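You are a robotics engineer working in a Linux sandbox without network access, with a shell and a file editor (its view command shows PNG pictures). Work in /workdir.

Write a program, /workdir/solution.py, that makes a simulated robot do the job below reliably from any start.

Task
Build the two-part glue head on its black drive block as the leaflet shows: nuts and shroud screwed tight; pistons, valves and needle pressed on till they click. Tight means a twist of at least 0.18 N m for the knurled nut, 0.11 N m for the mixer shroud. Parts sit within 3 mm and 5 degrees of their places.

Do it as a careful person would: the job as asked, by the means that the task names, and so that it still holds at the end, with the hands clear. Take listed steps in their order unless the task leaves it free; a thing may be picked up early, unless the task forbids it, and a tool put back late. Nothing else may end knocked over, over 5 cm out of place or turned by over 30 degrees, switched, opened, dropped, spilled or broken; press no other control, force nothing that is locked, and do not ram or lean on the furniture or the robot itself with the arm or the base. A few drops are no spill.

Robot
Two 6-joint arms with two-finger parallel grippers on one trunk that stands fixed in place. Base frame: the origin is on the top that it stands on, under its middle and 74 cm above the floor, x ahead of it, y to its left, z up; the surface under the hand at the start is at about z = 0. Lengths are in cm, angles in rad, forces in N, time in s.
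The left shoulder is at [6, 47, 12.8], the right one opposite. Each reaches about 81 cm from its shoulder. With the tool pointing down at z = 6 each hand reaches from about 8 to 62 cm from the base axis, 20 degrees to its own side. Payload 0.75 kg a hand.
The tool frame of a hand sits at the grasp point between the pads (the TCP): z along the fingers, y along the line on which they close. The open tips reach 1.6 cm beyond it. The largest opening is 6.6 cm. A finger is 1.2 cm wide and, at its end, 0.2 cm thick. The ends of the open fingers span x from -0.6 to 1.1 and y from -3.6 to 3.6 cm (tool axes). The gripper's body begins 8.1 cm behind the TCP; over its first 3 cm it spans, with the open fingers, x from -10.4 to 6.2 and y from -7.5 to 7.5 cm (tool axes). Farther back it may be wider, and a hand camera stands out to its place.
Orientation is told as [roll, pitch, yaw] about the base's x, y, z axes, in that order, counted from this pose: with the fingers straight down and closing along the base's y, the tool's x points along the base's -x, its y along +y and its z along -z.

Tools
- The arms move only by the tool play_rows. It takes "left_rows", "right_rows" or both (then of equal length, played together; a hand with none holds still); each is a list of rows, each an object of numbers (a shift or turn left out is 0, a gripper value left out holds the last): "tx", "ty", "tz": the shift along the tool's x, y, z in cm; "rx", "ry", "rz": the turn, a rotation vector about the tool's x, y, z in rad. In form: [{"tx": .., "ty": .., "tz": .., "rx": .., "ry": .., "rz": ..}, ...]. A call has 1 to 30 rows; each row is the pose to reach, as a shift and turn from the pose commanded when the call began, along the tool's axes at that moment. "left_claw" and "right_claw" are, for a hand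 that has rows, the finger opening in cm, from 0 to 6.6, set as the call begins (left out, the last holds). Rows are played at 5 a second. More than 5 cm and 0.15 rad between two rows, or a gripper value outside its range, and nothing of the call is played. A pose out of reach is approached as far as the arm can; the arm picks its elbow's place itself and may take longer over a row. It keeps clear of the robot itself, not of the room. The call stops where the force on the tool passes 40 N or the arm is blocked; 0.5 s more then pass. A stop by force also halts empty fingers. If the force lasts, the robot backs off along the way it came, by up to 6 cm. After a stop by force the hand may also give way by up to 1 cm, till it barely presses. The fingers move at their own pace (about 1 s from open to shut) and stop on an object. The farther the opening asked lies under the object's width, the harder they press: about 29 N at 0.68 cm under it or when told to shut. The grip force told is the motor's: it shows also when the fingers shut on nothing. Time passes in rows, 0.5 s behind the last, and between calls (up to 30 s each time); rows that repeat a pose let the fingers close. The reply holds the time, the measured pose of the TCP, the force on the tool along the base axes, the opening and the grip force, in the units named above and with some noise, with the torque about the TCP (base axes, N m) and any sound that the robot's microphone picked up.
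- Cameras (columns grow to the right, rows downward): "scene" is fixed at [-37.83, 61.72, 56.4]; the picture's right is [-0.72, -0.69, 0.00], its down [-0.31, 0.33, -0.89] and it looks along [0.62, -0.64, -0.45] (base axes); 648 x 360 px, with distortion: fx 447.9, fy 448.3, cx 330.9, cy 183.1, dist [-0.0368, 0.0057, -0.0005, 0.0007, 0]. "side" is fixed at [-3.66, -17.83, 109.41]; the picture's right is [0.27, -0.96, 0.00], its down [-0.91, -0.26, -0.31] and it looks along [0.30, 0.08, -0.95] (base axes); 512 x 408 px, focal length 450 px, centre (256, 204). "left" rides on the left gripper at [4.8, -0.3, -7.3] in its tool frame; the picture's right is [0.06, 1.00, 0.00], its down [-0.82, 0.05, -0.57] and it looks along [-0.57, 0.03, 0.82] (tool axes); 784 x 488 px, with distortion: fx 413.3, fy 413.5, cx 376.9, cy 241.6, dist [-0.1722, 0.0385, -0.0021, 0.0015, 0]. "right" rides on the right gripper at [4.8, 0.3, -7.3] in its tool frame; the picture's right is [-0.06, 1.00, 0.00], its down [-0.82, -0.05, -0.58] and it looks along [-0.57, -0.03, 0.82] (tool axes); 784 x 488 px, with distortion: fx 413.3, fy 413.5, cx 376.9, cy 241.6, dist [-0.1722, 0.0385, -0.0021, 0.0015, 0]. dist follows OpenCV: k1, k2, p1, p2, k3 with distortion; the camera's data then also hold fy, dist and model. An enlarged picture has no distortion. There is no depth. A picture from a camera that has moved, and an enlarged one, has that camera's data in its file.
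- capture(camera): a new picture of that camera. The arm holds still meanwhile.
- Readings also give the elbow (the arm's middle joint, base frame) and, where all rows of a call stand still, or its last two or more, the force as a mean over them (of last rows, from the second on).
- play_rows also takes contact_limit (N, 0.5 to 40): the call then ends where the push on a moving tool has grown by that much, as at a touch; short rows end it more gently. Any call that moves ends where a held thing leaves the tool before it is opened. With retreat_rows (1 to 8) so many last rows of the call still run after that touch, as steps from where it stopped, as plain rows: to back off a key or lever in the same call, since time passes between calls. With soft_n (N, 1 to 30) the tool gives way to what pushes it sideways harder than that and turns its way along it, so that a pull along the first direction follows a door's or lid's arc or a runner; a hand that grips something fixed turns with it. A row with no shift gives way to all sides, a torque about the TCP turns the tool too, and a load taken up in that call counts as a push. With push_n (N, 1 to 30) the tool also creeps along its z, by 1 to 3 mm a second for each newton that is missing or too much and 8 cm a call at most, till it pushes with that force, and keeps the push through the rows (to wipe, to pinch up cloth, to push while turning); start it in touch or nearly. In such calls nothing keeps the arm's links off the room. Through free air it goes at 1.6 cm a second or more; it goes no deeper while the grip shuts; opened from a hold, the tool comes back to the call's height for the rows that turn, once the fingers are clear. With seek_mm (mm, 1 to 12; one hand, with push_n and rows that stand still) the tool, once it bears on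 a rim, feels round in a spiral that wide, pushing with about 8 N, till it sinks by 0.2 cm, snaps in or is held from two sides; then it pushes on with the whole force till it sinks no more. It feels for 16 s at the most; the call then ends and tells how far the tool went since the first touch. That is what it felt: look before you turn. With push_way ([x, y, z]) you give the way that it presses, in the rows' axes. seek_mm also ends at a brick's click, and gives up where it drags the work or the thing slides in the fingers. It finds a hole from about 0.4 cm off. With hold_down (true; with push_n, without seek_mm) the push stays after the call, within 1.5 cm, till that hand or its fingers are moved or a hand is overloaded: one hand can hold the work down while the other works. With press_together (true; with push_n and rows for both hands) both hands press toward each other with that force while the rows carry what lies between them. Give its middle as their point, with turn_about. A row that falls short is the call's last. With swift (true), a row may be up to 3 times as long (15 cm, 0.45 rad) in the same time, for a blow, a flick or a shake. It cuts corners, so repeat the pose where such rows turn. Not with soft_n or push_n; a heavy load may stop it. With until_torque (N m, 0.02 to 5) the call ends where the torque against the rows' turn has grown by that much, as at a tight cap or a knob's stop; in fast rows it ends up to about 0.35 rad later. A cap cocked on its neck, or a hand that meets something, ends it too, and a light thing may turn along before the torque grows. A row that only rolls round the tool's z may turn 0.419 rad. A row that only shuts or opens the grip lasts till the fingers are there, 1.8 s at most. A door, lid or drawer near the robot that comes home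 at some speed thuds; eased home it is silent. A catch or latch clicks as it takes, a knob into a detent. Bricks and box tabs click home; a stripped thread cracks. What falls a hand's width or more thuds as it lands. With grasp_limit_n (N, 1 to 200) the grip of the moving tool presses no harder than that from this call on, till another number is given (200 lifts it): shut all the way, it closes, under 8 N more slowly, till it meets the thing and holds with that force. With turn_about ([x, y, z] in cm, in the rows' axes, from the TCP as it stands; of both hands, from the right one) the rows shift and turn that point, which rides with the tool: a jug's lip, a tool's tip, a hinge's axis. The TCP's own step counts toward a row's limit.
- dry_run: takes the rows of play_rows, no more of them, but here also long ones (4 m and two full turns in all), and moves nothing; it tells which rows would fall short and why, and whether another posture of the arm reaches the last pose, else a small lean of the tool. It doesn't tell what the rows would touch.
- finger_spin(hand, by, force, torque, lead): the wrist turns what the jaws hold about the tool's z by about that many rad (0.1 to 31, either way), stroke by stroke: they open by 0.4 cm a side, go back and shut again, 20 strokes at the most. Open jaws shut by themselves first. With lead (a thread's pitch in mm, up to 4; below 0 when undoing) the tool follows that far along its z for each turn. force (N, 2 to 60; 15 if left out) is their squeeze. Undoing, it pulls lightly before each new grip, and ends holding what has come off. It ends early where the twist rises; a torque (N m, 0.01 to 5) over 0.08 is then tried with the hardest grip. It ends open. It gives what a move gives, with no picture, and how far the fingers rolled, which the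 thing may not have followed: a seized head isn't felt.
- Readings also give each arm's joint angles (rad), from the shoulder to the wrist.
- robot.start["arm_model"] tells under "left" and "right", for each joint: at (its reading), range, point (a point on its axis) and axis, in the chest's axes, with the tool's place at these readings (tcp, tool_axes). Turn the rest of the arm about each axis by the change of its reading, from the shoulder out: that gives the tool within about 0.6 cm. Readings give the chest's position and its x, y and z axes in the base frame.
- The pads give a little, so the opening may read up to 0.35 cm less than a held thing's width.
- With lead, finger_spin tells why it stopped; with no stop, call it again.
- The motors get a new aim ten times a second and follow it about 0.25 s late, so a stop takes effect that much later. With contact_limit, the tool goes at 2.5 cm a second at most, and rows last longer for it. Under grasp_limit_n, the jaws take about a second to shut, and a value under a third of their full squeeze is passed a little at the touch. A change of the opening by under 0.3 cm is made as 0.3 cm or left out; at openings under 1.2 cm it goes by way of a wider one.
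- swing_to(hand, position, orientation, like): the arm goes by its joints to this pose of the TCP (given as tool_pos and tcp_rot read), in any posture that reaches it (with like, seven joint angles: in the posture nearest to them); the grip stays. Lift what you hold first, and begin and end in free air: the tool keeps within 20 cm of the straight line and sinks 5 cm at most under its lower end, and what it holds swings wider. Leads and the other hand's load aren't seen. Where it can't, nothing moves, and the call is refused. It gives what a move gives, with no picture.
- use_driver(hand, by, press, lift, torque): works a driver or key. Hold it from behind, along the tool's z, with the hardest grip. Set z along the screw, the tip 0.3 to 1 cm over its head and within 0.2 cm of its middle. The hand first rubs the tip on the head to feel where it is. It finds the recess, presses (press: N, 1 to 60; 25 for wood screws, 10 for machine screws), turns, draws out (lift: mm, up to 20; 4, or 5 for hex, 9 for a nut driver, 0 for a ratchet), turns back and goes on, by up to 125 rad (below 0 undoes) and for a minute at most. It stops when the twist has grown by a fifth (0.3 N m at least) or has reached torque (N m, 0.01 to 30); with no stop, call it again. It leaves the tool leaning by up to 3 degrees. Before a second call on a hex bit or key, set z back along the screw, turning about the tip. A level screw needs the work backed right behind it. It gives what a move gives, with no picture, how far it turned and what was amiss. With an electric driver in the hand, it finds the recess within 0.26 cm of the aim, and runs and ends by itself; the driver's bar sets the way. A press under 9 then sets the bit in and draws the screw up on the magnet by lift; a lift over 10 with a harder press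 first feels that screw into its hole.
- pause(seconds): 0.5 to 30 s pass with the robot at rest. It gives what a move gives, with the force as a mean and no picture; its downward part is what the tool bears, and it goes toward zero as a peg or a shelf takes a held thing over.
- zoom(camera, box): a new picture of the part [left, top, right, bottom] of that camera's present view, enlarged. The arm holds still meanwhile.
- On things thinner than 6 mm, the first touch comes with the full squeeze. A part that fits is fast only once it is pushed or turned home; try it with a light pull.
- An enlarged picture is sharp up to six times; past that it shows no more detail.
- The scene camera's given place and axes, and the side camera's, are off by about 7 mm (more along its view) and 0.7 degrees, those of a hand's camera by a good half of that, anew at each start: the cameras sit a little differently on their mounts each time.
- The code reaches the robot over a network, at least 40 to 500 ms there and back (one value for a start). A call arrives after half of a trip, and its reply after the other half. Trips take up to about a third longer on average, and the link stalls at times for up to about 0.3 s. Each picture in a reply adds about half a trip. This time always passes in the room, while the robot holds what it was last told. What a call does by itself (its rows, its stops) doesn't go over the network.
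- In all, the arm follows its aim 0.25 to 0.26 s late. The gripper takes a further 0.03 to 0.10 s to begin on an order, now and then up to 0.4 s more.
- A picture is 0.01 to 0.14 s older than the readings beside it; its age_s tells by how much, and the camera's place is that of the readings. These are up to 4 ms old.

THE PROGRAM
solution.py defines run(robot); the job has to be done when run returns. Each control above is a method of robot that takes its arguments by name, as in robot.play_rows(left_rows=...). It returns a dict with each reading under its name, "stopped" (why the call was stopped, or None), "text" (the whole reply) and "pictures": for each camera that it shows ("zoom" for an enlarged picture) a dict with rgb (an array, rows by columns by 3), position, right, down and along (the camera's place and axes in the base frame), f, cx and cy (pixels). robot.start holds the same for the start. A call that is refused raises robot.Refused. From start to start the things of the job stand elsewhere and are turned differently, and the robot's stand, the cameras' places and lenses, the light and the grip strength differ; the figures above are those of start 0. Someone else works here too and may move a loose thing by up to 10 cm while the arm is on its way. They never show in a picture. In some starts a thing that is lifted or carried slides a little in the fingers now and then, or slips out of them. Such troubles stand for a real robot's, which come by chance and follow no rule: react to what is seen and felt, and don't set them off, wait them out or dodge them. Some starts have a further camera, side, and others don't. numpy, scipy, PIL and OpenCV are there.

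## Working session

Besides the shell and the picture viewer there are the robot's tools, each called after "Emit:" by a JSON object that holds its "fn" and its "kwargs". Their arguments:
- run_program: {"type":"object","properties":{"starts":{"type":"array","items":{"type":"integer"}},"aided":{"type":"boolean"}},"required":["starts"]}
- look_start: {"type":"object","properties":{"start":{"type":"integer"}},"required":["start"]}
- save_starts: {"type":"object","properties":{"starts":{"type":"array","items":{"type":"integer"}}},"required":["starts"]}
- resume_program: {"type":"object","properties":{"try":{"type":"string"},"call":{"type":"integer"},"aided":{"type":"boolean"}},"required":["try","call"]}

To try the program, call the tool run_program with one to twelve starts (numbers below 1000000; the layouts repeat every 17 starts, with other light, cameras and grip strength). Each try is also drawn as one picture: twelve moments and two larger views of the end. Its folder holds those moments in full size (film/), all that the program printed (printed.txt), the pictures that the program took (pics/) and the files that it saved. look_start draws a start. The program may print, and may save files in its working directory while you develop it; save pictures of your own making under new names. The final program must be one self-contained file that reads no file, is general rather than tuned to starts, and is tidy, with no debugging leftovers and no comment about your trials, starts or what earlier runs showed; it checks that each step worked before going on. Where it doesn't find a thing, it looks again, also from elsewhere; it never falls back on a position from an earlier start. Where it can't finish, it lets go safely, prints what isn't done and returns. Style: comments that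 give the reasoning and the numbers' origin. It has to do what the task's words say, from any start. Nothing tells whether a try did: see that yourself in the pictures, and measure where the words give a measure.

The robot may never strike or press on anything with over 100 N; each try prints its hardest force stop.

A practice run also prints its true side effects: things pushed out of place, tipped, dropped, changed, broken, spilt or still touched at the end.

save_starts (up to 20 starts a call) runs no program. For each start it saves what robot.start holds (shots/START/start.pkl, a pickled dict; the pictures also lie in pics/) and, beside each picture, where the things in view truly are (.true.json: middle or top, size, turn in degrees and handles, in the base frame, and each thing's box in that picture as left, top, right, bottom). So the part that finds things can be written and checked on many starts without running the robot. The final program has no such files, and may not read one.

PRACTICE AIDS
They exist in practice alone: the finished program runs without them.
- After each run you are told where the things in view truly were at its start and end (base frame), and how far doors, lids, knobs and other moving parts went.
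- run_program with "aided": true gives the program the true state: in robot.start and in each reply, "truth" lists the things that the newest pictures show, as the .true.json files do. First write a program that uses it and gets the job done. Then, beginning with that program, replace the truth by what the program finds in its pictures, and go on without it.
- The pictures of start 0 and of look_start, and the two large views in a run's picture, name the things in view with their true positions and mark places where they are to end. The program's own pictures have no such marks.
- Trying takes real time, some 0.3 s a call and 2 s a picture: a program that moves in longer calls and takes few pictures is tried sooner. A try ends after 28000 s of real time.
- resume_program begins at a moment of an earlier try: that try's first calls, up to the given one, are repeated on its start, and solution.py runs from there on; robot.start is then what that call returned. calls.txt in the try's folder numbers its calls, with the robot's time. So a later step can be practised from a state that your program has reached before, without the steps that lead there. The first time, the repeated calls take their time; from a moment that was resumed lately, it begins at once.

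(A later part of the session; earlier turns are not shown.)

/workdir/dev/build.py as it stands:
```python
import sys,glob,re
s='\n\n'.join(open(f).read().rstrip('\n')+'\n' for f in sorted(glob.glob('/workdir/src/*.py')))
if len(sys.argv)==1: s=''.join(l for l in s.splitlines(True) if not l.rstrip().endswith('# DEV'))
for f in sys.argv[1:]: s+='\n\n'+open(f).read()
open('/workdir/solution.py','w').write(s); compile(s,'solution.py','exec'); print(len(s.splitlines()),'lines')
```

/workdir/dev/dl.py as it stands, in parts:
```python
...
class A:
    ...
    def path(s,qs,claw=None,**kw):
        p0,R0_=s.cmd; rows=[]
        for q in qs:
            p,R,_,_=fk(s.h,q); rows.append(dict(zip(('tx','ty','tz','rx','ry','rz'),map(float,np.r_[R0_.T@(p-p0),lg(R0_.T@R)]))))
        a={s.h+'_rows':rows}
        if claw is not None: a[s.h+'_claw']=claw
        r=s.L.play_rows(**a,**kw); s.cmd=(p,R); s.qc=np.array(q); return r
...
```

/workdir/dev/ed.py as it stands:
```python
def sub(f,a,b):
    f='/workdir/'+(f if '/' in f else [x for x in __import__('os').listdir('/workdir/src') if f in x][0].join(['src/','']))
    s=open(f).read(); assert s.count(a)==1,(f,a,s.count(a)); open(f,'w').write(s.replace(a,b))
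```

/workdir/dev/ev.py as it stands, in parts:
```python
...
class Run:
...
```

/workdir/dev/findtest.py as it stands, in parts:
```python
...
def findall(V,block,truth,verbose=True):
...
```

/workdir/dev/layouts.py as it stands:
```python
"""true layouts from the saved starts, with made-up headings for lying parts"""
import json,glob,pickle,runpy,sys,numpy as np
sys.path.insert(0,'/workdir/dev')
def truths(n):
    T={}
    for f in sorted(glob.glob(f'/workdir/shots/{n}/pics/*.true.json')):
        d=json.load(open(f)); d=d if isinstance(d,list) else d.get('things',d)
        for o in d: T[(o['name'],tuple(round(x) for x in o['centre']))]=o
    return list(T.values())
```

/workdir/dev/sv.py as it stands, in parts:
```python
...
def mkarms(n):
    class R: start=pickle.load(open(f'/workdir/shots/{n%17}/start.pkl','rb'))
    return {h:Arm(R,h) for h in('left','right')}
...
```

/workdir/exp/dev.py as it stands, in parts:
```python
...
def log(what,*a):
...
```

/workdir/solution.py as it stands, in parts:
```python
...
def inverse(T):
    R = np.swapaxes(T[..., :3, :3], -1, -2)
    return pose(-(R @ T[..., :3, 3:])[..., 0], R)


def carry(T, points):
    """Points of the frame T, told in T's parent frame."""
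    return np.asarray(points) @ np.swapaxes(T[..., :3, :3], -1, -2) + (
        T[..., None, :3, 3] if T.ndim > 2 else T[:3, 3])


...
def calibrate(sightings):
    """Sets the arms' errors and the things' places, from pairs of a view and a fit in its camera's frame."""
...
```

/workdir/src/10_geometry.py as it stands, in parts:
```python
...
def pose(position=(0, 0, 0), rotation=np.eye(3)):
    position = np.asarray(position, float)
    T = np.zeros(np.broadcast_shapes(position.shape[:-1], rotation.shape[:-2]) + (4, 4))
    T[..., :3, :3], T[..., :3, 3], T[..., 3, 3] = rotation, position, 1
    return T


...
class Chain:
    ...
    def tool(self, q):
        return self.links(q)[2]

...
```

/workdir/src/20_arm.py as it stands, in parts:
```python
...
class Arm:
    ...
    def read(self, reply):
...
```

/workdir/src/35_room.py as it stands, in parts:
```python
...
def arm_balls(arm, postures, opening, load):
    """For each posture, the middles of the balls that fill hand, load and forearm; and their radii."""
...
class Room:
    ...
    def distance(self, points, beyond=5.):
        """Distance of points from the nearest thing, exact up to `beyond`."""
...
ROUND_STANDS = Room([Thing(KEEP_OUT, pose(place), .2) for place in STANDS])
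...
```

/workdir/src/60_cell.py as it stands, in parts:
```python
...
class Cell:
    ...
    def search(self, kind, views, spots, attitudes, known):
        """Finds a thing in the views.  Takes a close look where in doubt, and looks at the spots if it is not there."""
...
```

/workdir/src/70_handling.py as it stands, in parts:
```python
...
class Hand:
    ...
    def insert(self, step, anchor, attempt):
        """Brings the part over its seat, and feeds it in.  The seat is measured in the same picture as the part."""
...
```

```bash
cd /workdir; cat dev/lg.sh; bash dev/lg.sh 036_start72 335 400; echo; bash dev/lg.sh 036_start73 500 545; echo; bash dev/lg.sh 036_start78 160 225
```

```text
#!/bin/bash
# lg.sh RUN from to : log lines by call number
awk -v a=${2:-0} -v b=${3:-9999} '$1+0>=a && $1+0<=b' /workdir/runs/$1/log.txt | grep -v " find \|^[0-9]* cal\|first" | sed 's/  */ /g; s/\[ /[/g; s/ \]/]/g; s/-0\. /0 /g; s/\b0\././g' | cut -c1-150
336 stroke 5.49 tw .06 [.01 -.18 .03] 2.48
338 stroke 10.98 tw .09 [.01 -.06 -.03] 2.54
342 stroke 16.46 tw -.07 [. .07 -.12] 2.47
344 stroke 21.95 tw .04 [.02 .06 -.22] 2.52
346 stroke 27.43 tw .03 [. .03 -.16] 2.47
348 stroke 32.92 tw .04 [.02 .01 -.14] 2.47
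350 stroke 38.39 tw .09 [0 .08 -.09] 2.47
352 stroke 39.79 tw -.02 [1.08 -.86 -.11] 1.81
355 TROUBLE Trouble('the fingers slid off it')
357 seated q .59 a 42 [-.02 .03 -.04] [-.2 -.4 -.] err [-.03 .04 -.11] tilt 0/0 c .97
362 stroke 39.89 tw -.13 [.03 . .03] 2.49
366 twist 39.89 tw .12 [.04 -.03 .07] 2.43
367 twist 39.89 tw .14 [.05 -.02 .06] 2.43
368 twist 39.89 tw .23 [.05 -.02 .06] 2.43
369 twist 39.89 tw .20 [.04 -.04 .05] 2.43
370 twist 39.89 tw .26 [.04 -.04 .05] 2.43
371 twist 39.89 tw .30 [.03 -.04 .05] 2.43
372 twist 39.89 tw .35 [.03 -.04 .05] 2.43
375 DONE knurled nut 813.7
375 PLAN check valve [23.5 -27. .73] right lean 35 cost 8.4 (2.0 .3) ('stand', array([22. , -28.5]))
377 LEANING .4497157947585146 .6248526636176165
377 before q .62 a 65 [-.03 .06 .] [.4 .1 -3.] err [.02 .13 -.14] tilt 87/88 
382 gripped 1.38 [.08 -.06 .06] B 0
385 in hand q .58 a 39 [-.07 0 .12] [-.1 -.1 -.1] err [-.01 .07 -.18] tilt 0/2 
391 PLAN check valve [22. -28.5 1.4] right lean 0 cost 1.1 (.3 .8) seat
393 before q .59 a 59 [.08 -.03 .03] [0 . -.] err [.01 .04 -.07] tilt 0/0 
397 gripped 1.37 [.02 . .03] B 0
400 in hand q .62 a 70 [. -.02 .1] [-.2 -.3 .] err [-.07 -.01 -.08] tilt 1/0 
400 anchor q .33 a 125 [.09 . .08] [.1 -.2 .1] err [-.05 .02 -.14] tilt 0/0 

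501 seated q .52 a 62 [-.06 .07 -.2] [.1 -.1 -.] err [-.07 .07 -.27] tilt 0/0 c .95
506 stroke 5.49 tw .02 [-.06 -.08 .08] 2.09
511 stroke 10.98 tw .02 [-.05 -.09 -.24] 2.64
514 TROUBLE Trouble('the fingers slid off it')
517 seated q .51 a 59 [-.05 .07 -.14] [.1 -.1 -.] err [-.05 .06 -.21] tilt 0/0 c .94
522 stroke 16.47 tw .02 [-.05 -.1 .03] 2.13
524 stroke 18.82 tw -.02 [-.09 -.08 .04] 2.11
528 twist 18.82 tw .19 [-.04 -.13 .05] 2.02
529 twist 18.82 tw .19 [-.04 -.13 .05] 2.02
532 DONE mixer shroud 917.8
532 PLAN dosing needle [35.08 9.93 .6] left lean 68 cost 14.1 (7.8 4.8) seat
534 before q .57 a 37 [.08 .05 .07] [. -1.5 4.] err [-.15 -.11 .07] tilt 88/90 
541 gripped 1.12 [.02 -.04 -.05] B -5
544 in hand q .59 a 39 [.18 .01 .01] [.2 .1 .6] err [-.02 .01 .02] tilt 0/2 
544 anchor q .58 a 31 [.05 . -.] [.1 .1 .] err [-.05 .06 -.06] tilt 0/0 

160 entry [-.07 -.02 2.98] [.1 -.] B -1 2.69 
161 down [.03 -.13 2.44] [-.3 -.2] B -2 2.69 
162 down [.07 -.12 .05] [-.4 -.1] B -0 2.69 
166 seated q .59 a 66 [-.01 .04 -.] [0 . .] err [-.01 .04 -.03] tilt 0/0 c .76
166 DONE hardener barrel 318.2
166 PLAN manifold [27.05 38.95 2.92] left lean 0 cost 1.2 (.6 .7) seat
168 before q .00 a 193 [-.05 .01 .] [. 0 1.1] err [-2.34 -8.91 -.07] tilt 0/0 
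168 TROUBLE Lost('it is not where it was')
172 PLAN manifold [29.29 47.7 2.9] left lean 0 cost 1.6 (.8 .8) seat
174 before q .49 a 192 [. .07 -.01] [-.1 .1 .] err [-.04 -.09 -.11] tilt 0/0 
178 gripped 3.96 [-.04 -.07 .08] B -3
181 in hand q .49 a 226 [-.05 .01 .62] [-.1 .8 .1] err [.03 -.1 -.2] tilt 1/1 
181 anchor q .00 a 0 [. . .] [. . .] 
187 entry [-.01 0 3.49] [1.2 .9] B -3 3.96 
188 entry [.03 .07 3.14] [1.9 .8] B -3 3.96 
189 down [.02 -.13 2.43] [0 -.1] B -13 3.96 
190 down [.04 -.03 -.01] [-.3 -.3] B -3 3.96 
194 seated q .34 a 181 [-.01 -.06 -.13] [.2 .1 -.] err [0 -.07 -.2] tilt 0/0 c .87
194 DONE manifold 363.6
194 PLAN knurled nut [6.73 31.7 1.03] left lean 12 cost 1.5 (.7 .6) seat
196 before q .87 a 33 [.01 -.02 .] [0 0 -.] err [.03 -.13 -.07] tilt 0/0 
197 ! left hand out of reach, approached as far as the arm can: row 2 (row 2: the arm would meet the robot's body; s
197 TROUBLE Trouble('the hand met something')
197 PLAN knurled nut [6.74 31.68 1.03] left lean 12 cost 1.9 (.9 .8) seat
199 before q .86 a 33 [.03 .01 .] [0 0 -.] err [.06 -.11 -.06] tilt 0/0 
200 ! left hand out of reach, approached as far as the arm can: row 2 (row 2: the arm would meet the robot's body; s
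200 TROUBLE Trouble('the hand met something')
200 PLAN knurled nut [6.77 31.7 1.04] left lean 12 cost 2.1 (.7 .7) seat
202 before q .87 a 32 [-.04 -.02 -.] [. 0 -.] err [.03 -.13 -.07] tilt 0/0 
205 ! left hand out of reach, approached as far as the arm can: row 1 (row 1: the arm would meet the robot's body; s
205 TROUBLE Trouble('the hand met something')
205 PLAN knurled nut [6.73 31.68 1.03] left lean 35 cost 2.7 (1.4 .7) seat
207 before q .88 a 33 [.02 0 -.] [. . -.] err [.04 -.14 -.07] tilt 0/0 
212 gripped 2.48 [-.01 .02 .06] B 5
216 in hand q .71 a 38 [-.06 .01 -.03] [. .1 .] err [.03 -.05 -.15] tilt 1/0 
216 anchor q .70 a 48 [.01 .02 -.13] [. . .] 
```

```bash
cd /workdir/dev; cat > body10.py <<'EOF'
from ev import *
import re
for name in ['035_start53','035_start61','036_start78']:
    r=Run(name)
    A=mkarms(0)
    for i,(nm,k,rep) in enumerate(r.calls):
        pass
    lines=[l for l in open(r.d+'/log.txt') if "robot's body" in l]
    for l in lines:
        n=int(l.split()[0]); nm,k,rep=r.calls[n-1]; side='left' if 'left_rows' in k else 'right'
        a=A[side]; rep=dict(rep); a.read(rep)
        pts,rad=arm_balls(a,a.q,a.opening,None); d=ROUND_STANDS.distance(pts,7.)[0]-rad
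        o=np.argsort(d)[:3]
        T=a.chain.tool(a.q)
        print(name,n,'tcp',T[:3,3],'z',T[:3,2],'x',T[:3,0],'q0 %.2f'%a.q[0],'op',a.opening,len(k[side+'_rows']),re.search(r'row \d+',l).group())
        for j in o: print('     ball',j,pts[0,j]-[6,47,0],rad[j].round(1),d[j].round(2))
EOF
OMP_NUM_THREADS=1 python3 body10.py; grep "robot's body" ../runs/036_start78/calls.txt | head -3 | cut -c1-600
```

```text
035_start53 104 tcp [12.27 36.31  3.27] z [-0.07  0.19 -0.98] x [-0.33  0.92  0.21] q0 1.08 op 3.44 2 row 1
     ball 11 [ 7.94 -9.08  3.47] 0.2 0.16
     ball 23 [ 8.81 -9.08  6.77] 0.7 0.18
     ball 14 [ 8.1  -9.11  4.06] 0.3 0.19
035_start53 108 tcp [12.34 36.33  3.17] z [-0.07  0.2  -0.98] x [-0.34  0.92  0.21] q0 1.08 op 3.44 1 row 1
     ball 11 [ 7.99 -9.06  3.38] 0.2 0.17
     ball 23 [ 8.87 -9.07  6.69] 0.7 0.21
     ball 14 [ 8.15 -9.09  3.97] 0.3 0.21
035_start61 185 tcp [ 6.68 31.26  4.32] z [-0.23  0.04 -0.97] x [-0.94  0.25  0.23] q0 1.26 op 4.44 2 row 2
     ball 26 [  1.21 -12.     9.08] 0.9 1.26
     ball 23 [  1.01 -12.23   7.78] 0.7 1.57
     ball 25 [  2.66 -12.39   8.72] 0.9 1.59
036_start78 197 tcp [ 6.7  31.3   4.27] z [-0.23  0.04 -0.97] x [-0.94  0.24  0.23] q0 1.26 op 4.45 2 row 2
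     ball 26 [  1.19 -11.96   9.04] 0.9 1.21
     ball 23 [  0.99 -12.18   7.74] 0.7 1.52
     ball 25 [  2.64 -12.33   8.68] 0.9 1.52
036_start78 200 tcp [ 6.66 31.41  4.63] z [-0.23  0.04 -0.97] x [-0.94  0.25  0.23] q0 1.26 op 4.45 2 row 2
     ball 26 [  1.18 -11.87   9.41] 0.9 1.24
     ball 23 [  0.99 -12.08   8.11] 0.7 1.42
     ball 25 [  2.63 -12.25   9.05] 0.9 1.49
036_start78 205 tcp [ 6.75 31.25  3.64] z [-0.23  0.05 -0.97] x [-0.94  0.25  0.23] q0 1.26 op 4.45 2 row 1
     ball 26 [  1.27 -12.03   8.42] 0.9 1.22
     ball 29 [  1.51 -11.89  10.01] 1.0 1.48
     ball 23 [  1.07 -12.24   7.12] 0.7 1.58
```

```bash
cd /workdir/dev; cat plantest.py | head -50; (OMP_NUM_THREADS=1 timeout 550 python3 plantest.py all 2 7 9 10 > /tmp/p_before.txt 2>&1); cat /tmp/p_before.txt | cut -c1-260
```

```text
"""plans the whole job offline from the survey of a run: plantest.py RUN..."""
from ev import *
def desc(c):
    G=c.grasp; lean=np.degrees(np.arccos(-G.pose[2,2]))*np.sign(G.pose[2,0]+1e-9)
    return '%s%d%s(%.1f,%.1f)%s'%(c.arm.side[0].upper(),round(lean),'*' if G.makeshift else '',*c.c,'' if c.to_seat else '>' if c.goal[2,2]>.7 else '~') if np.isfinite(c.cost) else 'FAIL'
from layouts import truths
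STEPS=leaflet_steps()
def world(n,rng=None):
    b=pickle.load(open('/workdir/dev/blocks.pkl','rb'))[n]; B=np.array([min((14.5,19.5,24.5),key=lambda x:abs(x-b[0])),np.clip(b[1],-8,7),0])
    T=true_things(truths(n))
    for t in T:
        t.margin=1. if t.kind is LEAFLET else .25
        if t.kind is SHROUD: t.pose=pose(t.middle,about(2,np.random.default_rng(n).random()*6.28))@pose(-t.middle)@t.pose
    return pose(B),[Thing(BLOCK,pose(B)),Thing(POST,pose())]+[Thing(STAND,pose([6,y,0])) for y in(47,-47)]+[slab(max([B[0]+25.5]+[t.middle[0]+3 for t in T if t.kind.width]),70,9)]+T
if __name__=='__main__':
  only=sys.argv[1]
  for n in map(int,sys.argv[2:]):
    arms=list(mkarms(n).values()); B,things=world(n); out=[]; t0=time.time(); P={}
    for s in STEPS: P[s]=max((t for t in things if t.kind is s.kind and t not in P.values()),key=lambda t:t.middle[1])
    fixed=[t for t in things if t not in P.values()]
    for i,s in enumerate(STEPS):
        p=P[s]; built=[Thing(o.kind,B@o.seat) for o in STEPS[:i]]
        then,bare=(Station(arms,Room(t),proper_grasps(s.kind),s.kind,p.pose).costs.min() for t in(fixed+built,fixed))
        if i and then>min(bare+3,8):
            now=[t for t in things if t is not p]; c=Carry(arms,Room(now),s.kind,p.pose,B@s.seat,s.entry+1.3,Room(now+built)); out.append('EARLY '+s.kind.name.split()[-1][:4]+':'+desc(c))
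            if np.isfinite(c.cost): p.pose=c.goal
    for s in STEPS:
        p=P[s]; txt=s.kind.name.split()[-1][:4]+':'; room=Room([t for t in things if t is not p])
        if only!='all' and not any(o in s.kind.name for o in only.split(',')): p.pose=B@s.seat; continue
        for k in range(5):
            c=Carry(arms,room,s.kind,p.pose,B@s.seat,s.entry+1.3); txt+=desc(c); p.pose=c.goal
            if c.to_seat or not np.isfinite(c.cost): break
        p.pose=B@s.seat; out.append(txt)
    print(n,'%.0fs'%(time.time()-t0),' '.join(out),flush=True)
2 15s EARLY valv:L75*(1.6,1.4)~ pist:L24(1.2,0.7) pist:L0(0.7,1.1) barr:L0(0.2,1.4) barr:R12(0.2,1.5) mani:L0(0.6,0.8) nut:L35(0.8,0.7) nut:R24(0.7,0.7) valv:L35(2.1,0.3)>L0(0.3,0.8) valv:R35(2.1,0.3)>R0(0.3,1.3) tube:R12(0.2,0.4) shro:R68(1.2,1.3) need:L-68(3
7 14s pist:L0(0.7,0.6) pist:L12(1.5,0.9) barr:L0(0.2,1.4) barr:R12(0.4,1.5) mani:L0(0.3,0.2) nut:L24(0.7,0.6) nut:R0(0.5,0.7) valv:R45(2.0,0.9)>L0(0.3,0.8) valv:R35(2.0,0.3)>R0(0.3,1.3) tube:R12(0.3,0.4) shro:R68(1.8,1.3) need:R90(3.4,1.5)~R-68(3.1,2.6)
9 18s pist:L0(0.7,0.7) pist:R35(1.4,1.1) barr:L24(0.3,1.5) barr:R0(0.2,1.7) mani:L12(0.6,0.7) nut:L0(0.5,0.6) nut:R0(0.5,0.6) valv:R90(1.0,1.1)~R35(2.0,0.5)>L0(0.3,0.9) valv:R35(2.0,0.3)>R0(0.3,1.0) tube:R12(0.2,0.3) shro:R-112(1.3,0.6)~L68(1.2,1.2) need:R-68(
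10 17s pist:L0(0.7,0.6) pist:L24(1.8,0.9) barr:L0(0.2,1.4) barr:L12(0.3,1.4) mani:L0(0.6,0.7) nut:L12(0.9,0.6) nut:R0(0.5,0.6) valv:L45(5.3,0.3)>L0(0.3,0.8) valv:R35(2.0,0.4)>L0(0.3,0.8) tube:L0(0.8,0.2) shro:R112(0.8,0.8)~R45(1.3,1.3) need:R-68(3.0,2.6)
```

```bash
cd /workdir/dev; cat > e4.py <<'EOF'
import sys; sys.path.insert(0,'/workdir/dev')
from ed import sub
sub('30_things','KEEP_OUT.prisms = [([2.55, 0, 6], [8.4, 9.75, 2.55], 7.3)]','KEEP_OUT.prisms = [([2.55, 0, 6.9], [8.4, 9.75, 3.45], 7.3)]')
sub('35_room','pose(place), .2) for place','pose(place), .45) for place')
EOF
python3 e4.py; cd ..; python3 dev/build.py exp/dev.py; cd dev; OMP_NUM_THREADS=1 python3 body10.py | grep -A1 start | grep ball; (OMP_NUM_THREADS=1 timeout 550 python3 plantest.py all 0 1 2 3 4 5 6 7 8 > /tmp/p_a.txt 2>&1 &  OMP_NUM_THREADS=1 timeout 550 python3 plantest.py all 9 10 11 12 13 14 15 16 > /tmp/p_b.txt 2>&1; wait); cat /tmp/p_a.txt /tmp/p_b.txt | sed 's/[a-z]*:[LR]-\?[0-9]*([01]\.[0-9],[01]\.[0-9]) //g' | cut -c1-330
```

```text
2144 lines
     ball 11 [ 7.94 -9.08  3.47] 0.2 -0.09
     ball 11 [ 7.99 -9.06  3.38] 0.2 -0.07
     ball 65 [  5.29 -10.47  13.02] 2.2 0.5
     ball 65 [  5.25 -10.4   12.98] 2.2 0.45
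     ball 29 [  1.43 -11.73  11.01] 1.0 0.71
     ball 65 [  5.34 -10.51  12.36] 2.2 -0.13
0 20s EARLY tube:R0(0.7,0.2)> valv:L35(2.7,0.3)>L0(0.3,0.8) valv:R-112(1.6,1.6)~R35(2.1,0.3)>R0(0.3,0.8) shro:R68(2.4,1.3) need:R68(5.9,4.8)
1 21s valv:L-144*(1.4,1.3)~L45(1.9,0.3)>L0(0.3,0.8) valv:R35(2.1,0.5)>L0(0.4,0.8) need:L68(2.6,4.8)
2 17s EARLY valv:L74*(3.0,1.0)~ valv:L35(2.0,0.3)>L0(0.3,0.8) valv:R35(2.1,0.3)>R0(0.3,1.3) need:L-68(3.2,2.6)
3 20s EARLY tube:R0(0.8,0.2)> valv:R35(2.2,0.3)>R0(0.3,0.8) valv:R45(6.6,0.5)>R0(0.3,0.8) shro:R68(2.3,1.3) need:R-68(3.2,2.6)
4 23s EARLY need:R-84*(1.9,1.2)~ valv:R35(2.1,0.3)>R0(0.3,0.8) valv:R-90(1.0,1.1)~R35(2.0,0.3)>R0(0.3,0.8) need:R-68(3.0,2.6)
5 20s valv:R-108*(1.4,1.0)~L35(2.1,0.3)>L0(0.3,0.8) valv:R35(2.1,0.4)>L0(0.4,0.8) need:L68(7.9,4.8)
6 15s valv:R45(5.3,0.4)>R0(0.3,0.8) valv:R45(2.0,0.4)>R0(0.3,0.8) need:L-68(3.1,2.6)
7 17s valv:R45(2.0,0.9)>L0(0.3,0.8) valv:R35(2.0,0.3)>R0(0.3,1.3) need:R-116*(1.3,1.6)~R-68(3.7,2.6)
8 26s nut:R-12(2.3,0.6) valv:L90(1.1,1.1)~L35(2.0,0.3)>L0(0.3,0.8) valv:L-68(1.6,3.8)>L12(0.3,3.9) need:R-127*(1.8,1.6)~R-68(3.1,2.6)
9 20s valv:R90(1.0,1.1)~R35(2.0,0.5)>L0(0.3,0.9) valv:R35(2.0,0.3)>R0(0.3,1.0) shro:R-112(1.3,0.6)~L68(1.2,1.2) need:R-68(3.1,2.6)
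10 20s valv:L45(5.3,0.3)>L0(0.3,0.8) valv:R35(2.0,0.4)>L0(0.3,0.8) shro:R112(0.8,0.8)~R45(1.3,1.3) need:R-68(3.0,2.6)
11 32s nut:R-55(2.0,0.9) valv:L90*(1.2,1.1)~L35(2.0,0.3)>L0(0.3,1.2) valv:R-94*(1.0,1.0)~R35(2.0,0.3)>R0(0.3,0.8) shro:R112(0.8,0.8)~R45(1.3,1.3) need:R68(8.9,4.8)
12 18s barr:R45(0.4,2.1) valv:L45(1.9,0.3)>L0(0.3,0.8) valv:R35(2.0,0.3)>R0(0.3,1.1) shro:R90(0.6,0.7)~R45(1.3,1.3) need:R90(1.5,1.5)~R-68(3.1,2.6)
13 24s EARLY valv:L-144*(8.6,2.1)~ valv:L45(2.6,0.3)>L0(0.3,0.8) valv:R-140(2.5,2.1)~R45(2.2,0.3)>R0(0.3,0.8) need:R-68(3.2,2.6)
14 26s EARLY valv:R90*(1.2,1.6)~ EARLY need:R-119*(3.1,2.1)~ barr:R45(0.4,2.2) valv:L-55(3.0,0.6)>R12(0.3,5.4) valv:R35(2.0,0.3)>R12(0.3,4.0) need:L-68(3.2,2.6)
15 20s valv:R-68(4.7,3.8)>R0(0.3,0.8) valv:L35(2.0,0.5)>R0(0.4,0.8) need:R-68(3.2,2.6)
16 26s valv:R90(1.0,1.1)~R35(2.1,0.3)>R0(0.3,0.8) valv:R45(3.3,0.4)>R0(0.3,0.8) shro:R125(1.8,0.8)~R45(1.4,1.3) need:R-92*(2.8,1.0)~R-68(3.0,2.6)
```

```bash
cd /workdir; grep -c FAIL /tmp/p_a.txt /tmp/p_b.txt; cat dev/build.py; python3 dev/build.py; grep -n -i "DEV\|trial\|start [0-9]\|earlier run\|open(\|pickle\|truth" solution.py; python3 -c "import ast;ast.parse(open('solution.py').read());print('parses')"; python3 - <<'EOF'
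import ast,re,collections
src=open('/workdir/solution.py').read()
t=ast.parse(src)
names=collections.Counter(re.findall(r'[A-Za-z_][A-Za-z_0-9]*',src))
print('used once:',[n for n,c in names.items() if c==1 and any(isinstance(x,(ast.FunctionDef,ast.ClassDef)) and x.name==n or isinstance(x,ast.Name) and x.id==n and isinstance(x.ctx,ast.Store) or isinstance(x,ast.Attribute) and x.attr==n and isinstance(x.ctx,ast.Store) for x in ast.walk(t))])
# locals that are stored but never loaded
for f in ast.walk(t):
    if isinstance(f,ast.FunctionDef):
        st={x.id for x in ast.walk(f) if isinstance(x,ast.Name) and isinstance(x.ctx,ast.Store)}|{a.arg for a in f.args.args}
        ld={x.id for x in ast.walk(f) if isinstance(x,ast.Name) and isinstance(x.ctx,ast.Load)}
        u=st-ld-{'_','self'}
        if u: print(f.name,u)
EOF
```

```text
/tmp/p_a.txt:0
/tmp/p_b.txt:0
import sys,glob,re
s='\n\n'.join(open(f).read().rstrip('\n')+'\n' for f in sorted(glob.glob('/workdir/src/*.py')))
if len(sys.argv)==1: s=''.join(l for l in s.splitlines(True) if not l.rstrip().endswith('# DEV'))
for f in sys.argv[1:]: s+='\n\n'+open(f).read()
open('/workdir/solution.py','w').write(s); compile(s,'solution.py','exec'); print(len(s.splitlines()),'lines')
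2052 lines
parses
used once: ['start_cost']
lookout {'x'}
recalibrate {'misfits'}
```

```bash
cd /workdir/dev; cat > e5.py <<'EOF'
import sys; sys.path.insert(0,'/workdir/dev')
from ed import sub
sub('40_grasps','self.lift, self.rise, self.start_cost = start.rise, stations[to].rise, start.costs.min()','self.lift, self.rise = start.rise, stations[to].rise')
sub('70_handling','x, y, z = carry(inverse(tool @ arm.mount), part.middle)','_, y, z = carry(inverse(tool @ arm.mount), part.middle)')
sub('60_cell','''        misfits = calibrate(sightings)
        log('recal', misfits)  # DEV
''','''        calibrate(sightings)
''')
sub('58_calibrate','''(sizes[:, None] / max(2.5, 1.5 * np.median(sizes))) ** 2)
    return sizes
''','''(sizes[:, None] / max(2.5, 1.5 * np.median(sizes))) ** 2)
''')
EOF
python3 e5.py; cd ..; grep -n "start_cost" -r src exp dev/*.py; python3 dev/build.py; cp solution.py dev/final_v1.py
```

```text
dev/e5.py:3:sub('40_grasps','self.lift, self.rise, self.start_cost = start.rise, stations[to].rise, start.costs.min()','self.lift, self.rise = start.rise, stations[to].rise')
2051 lines
```

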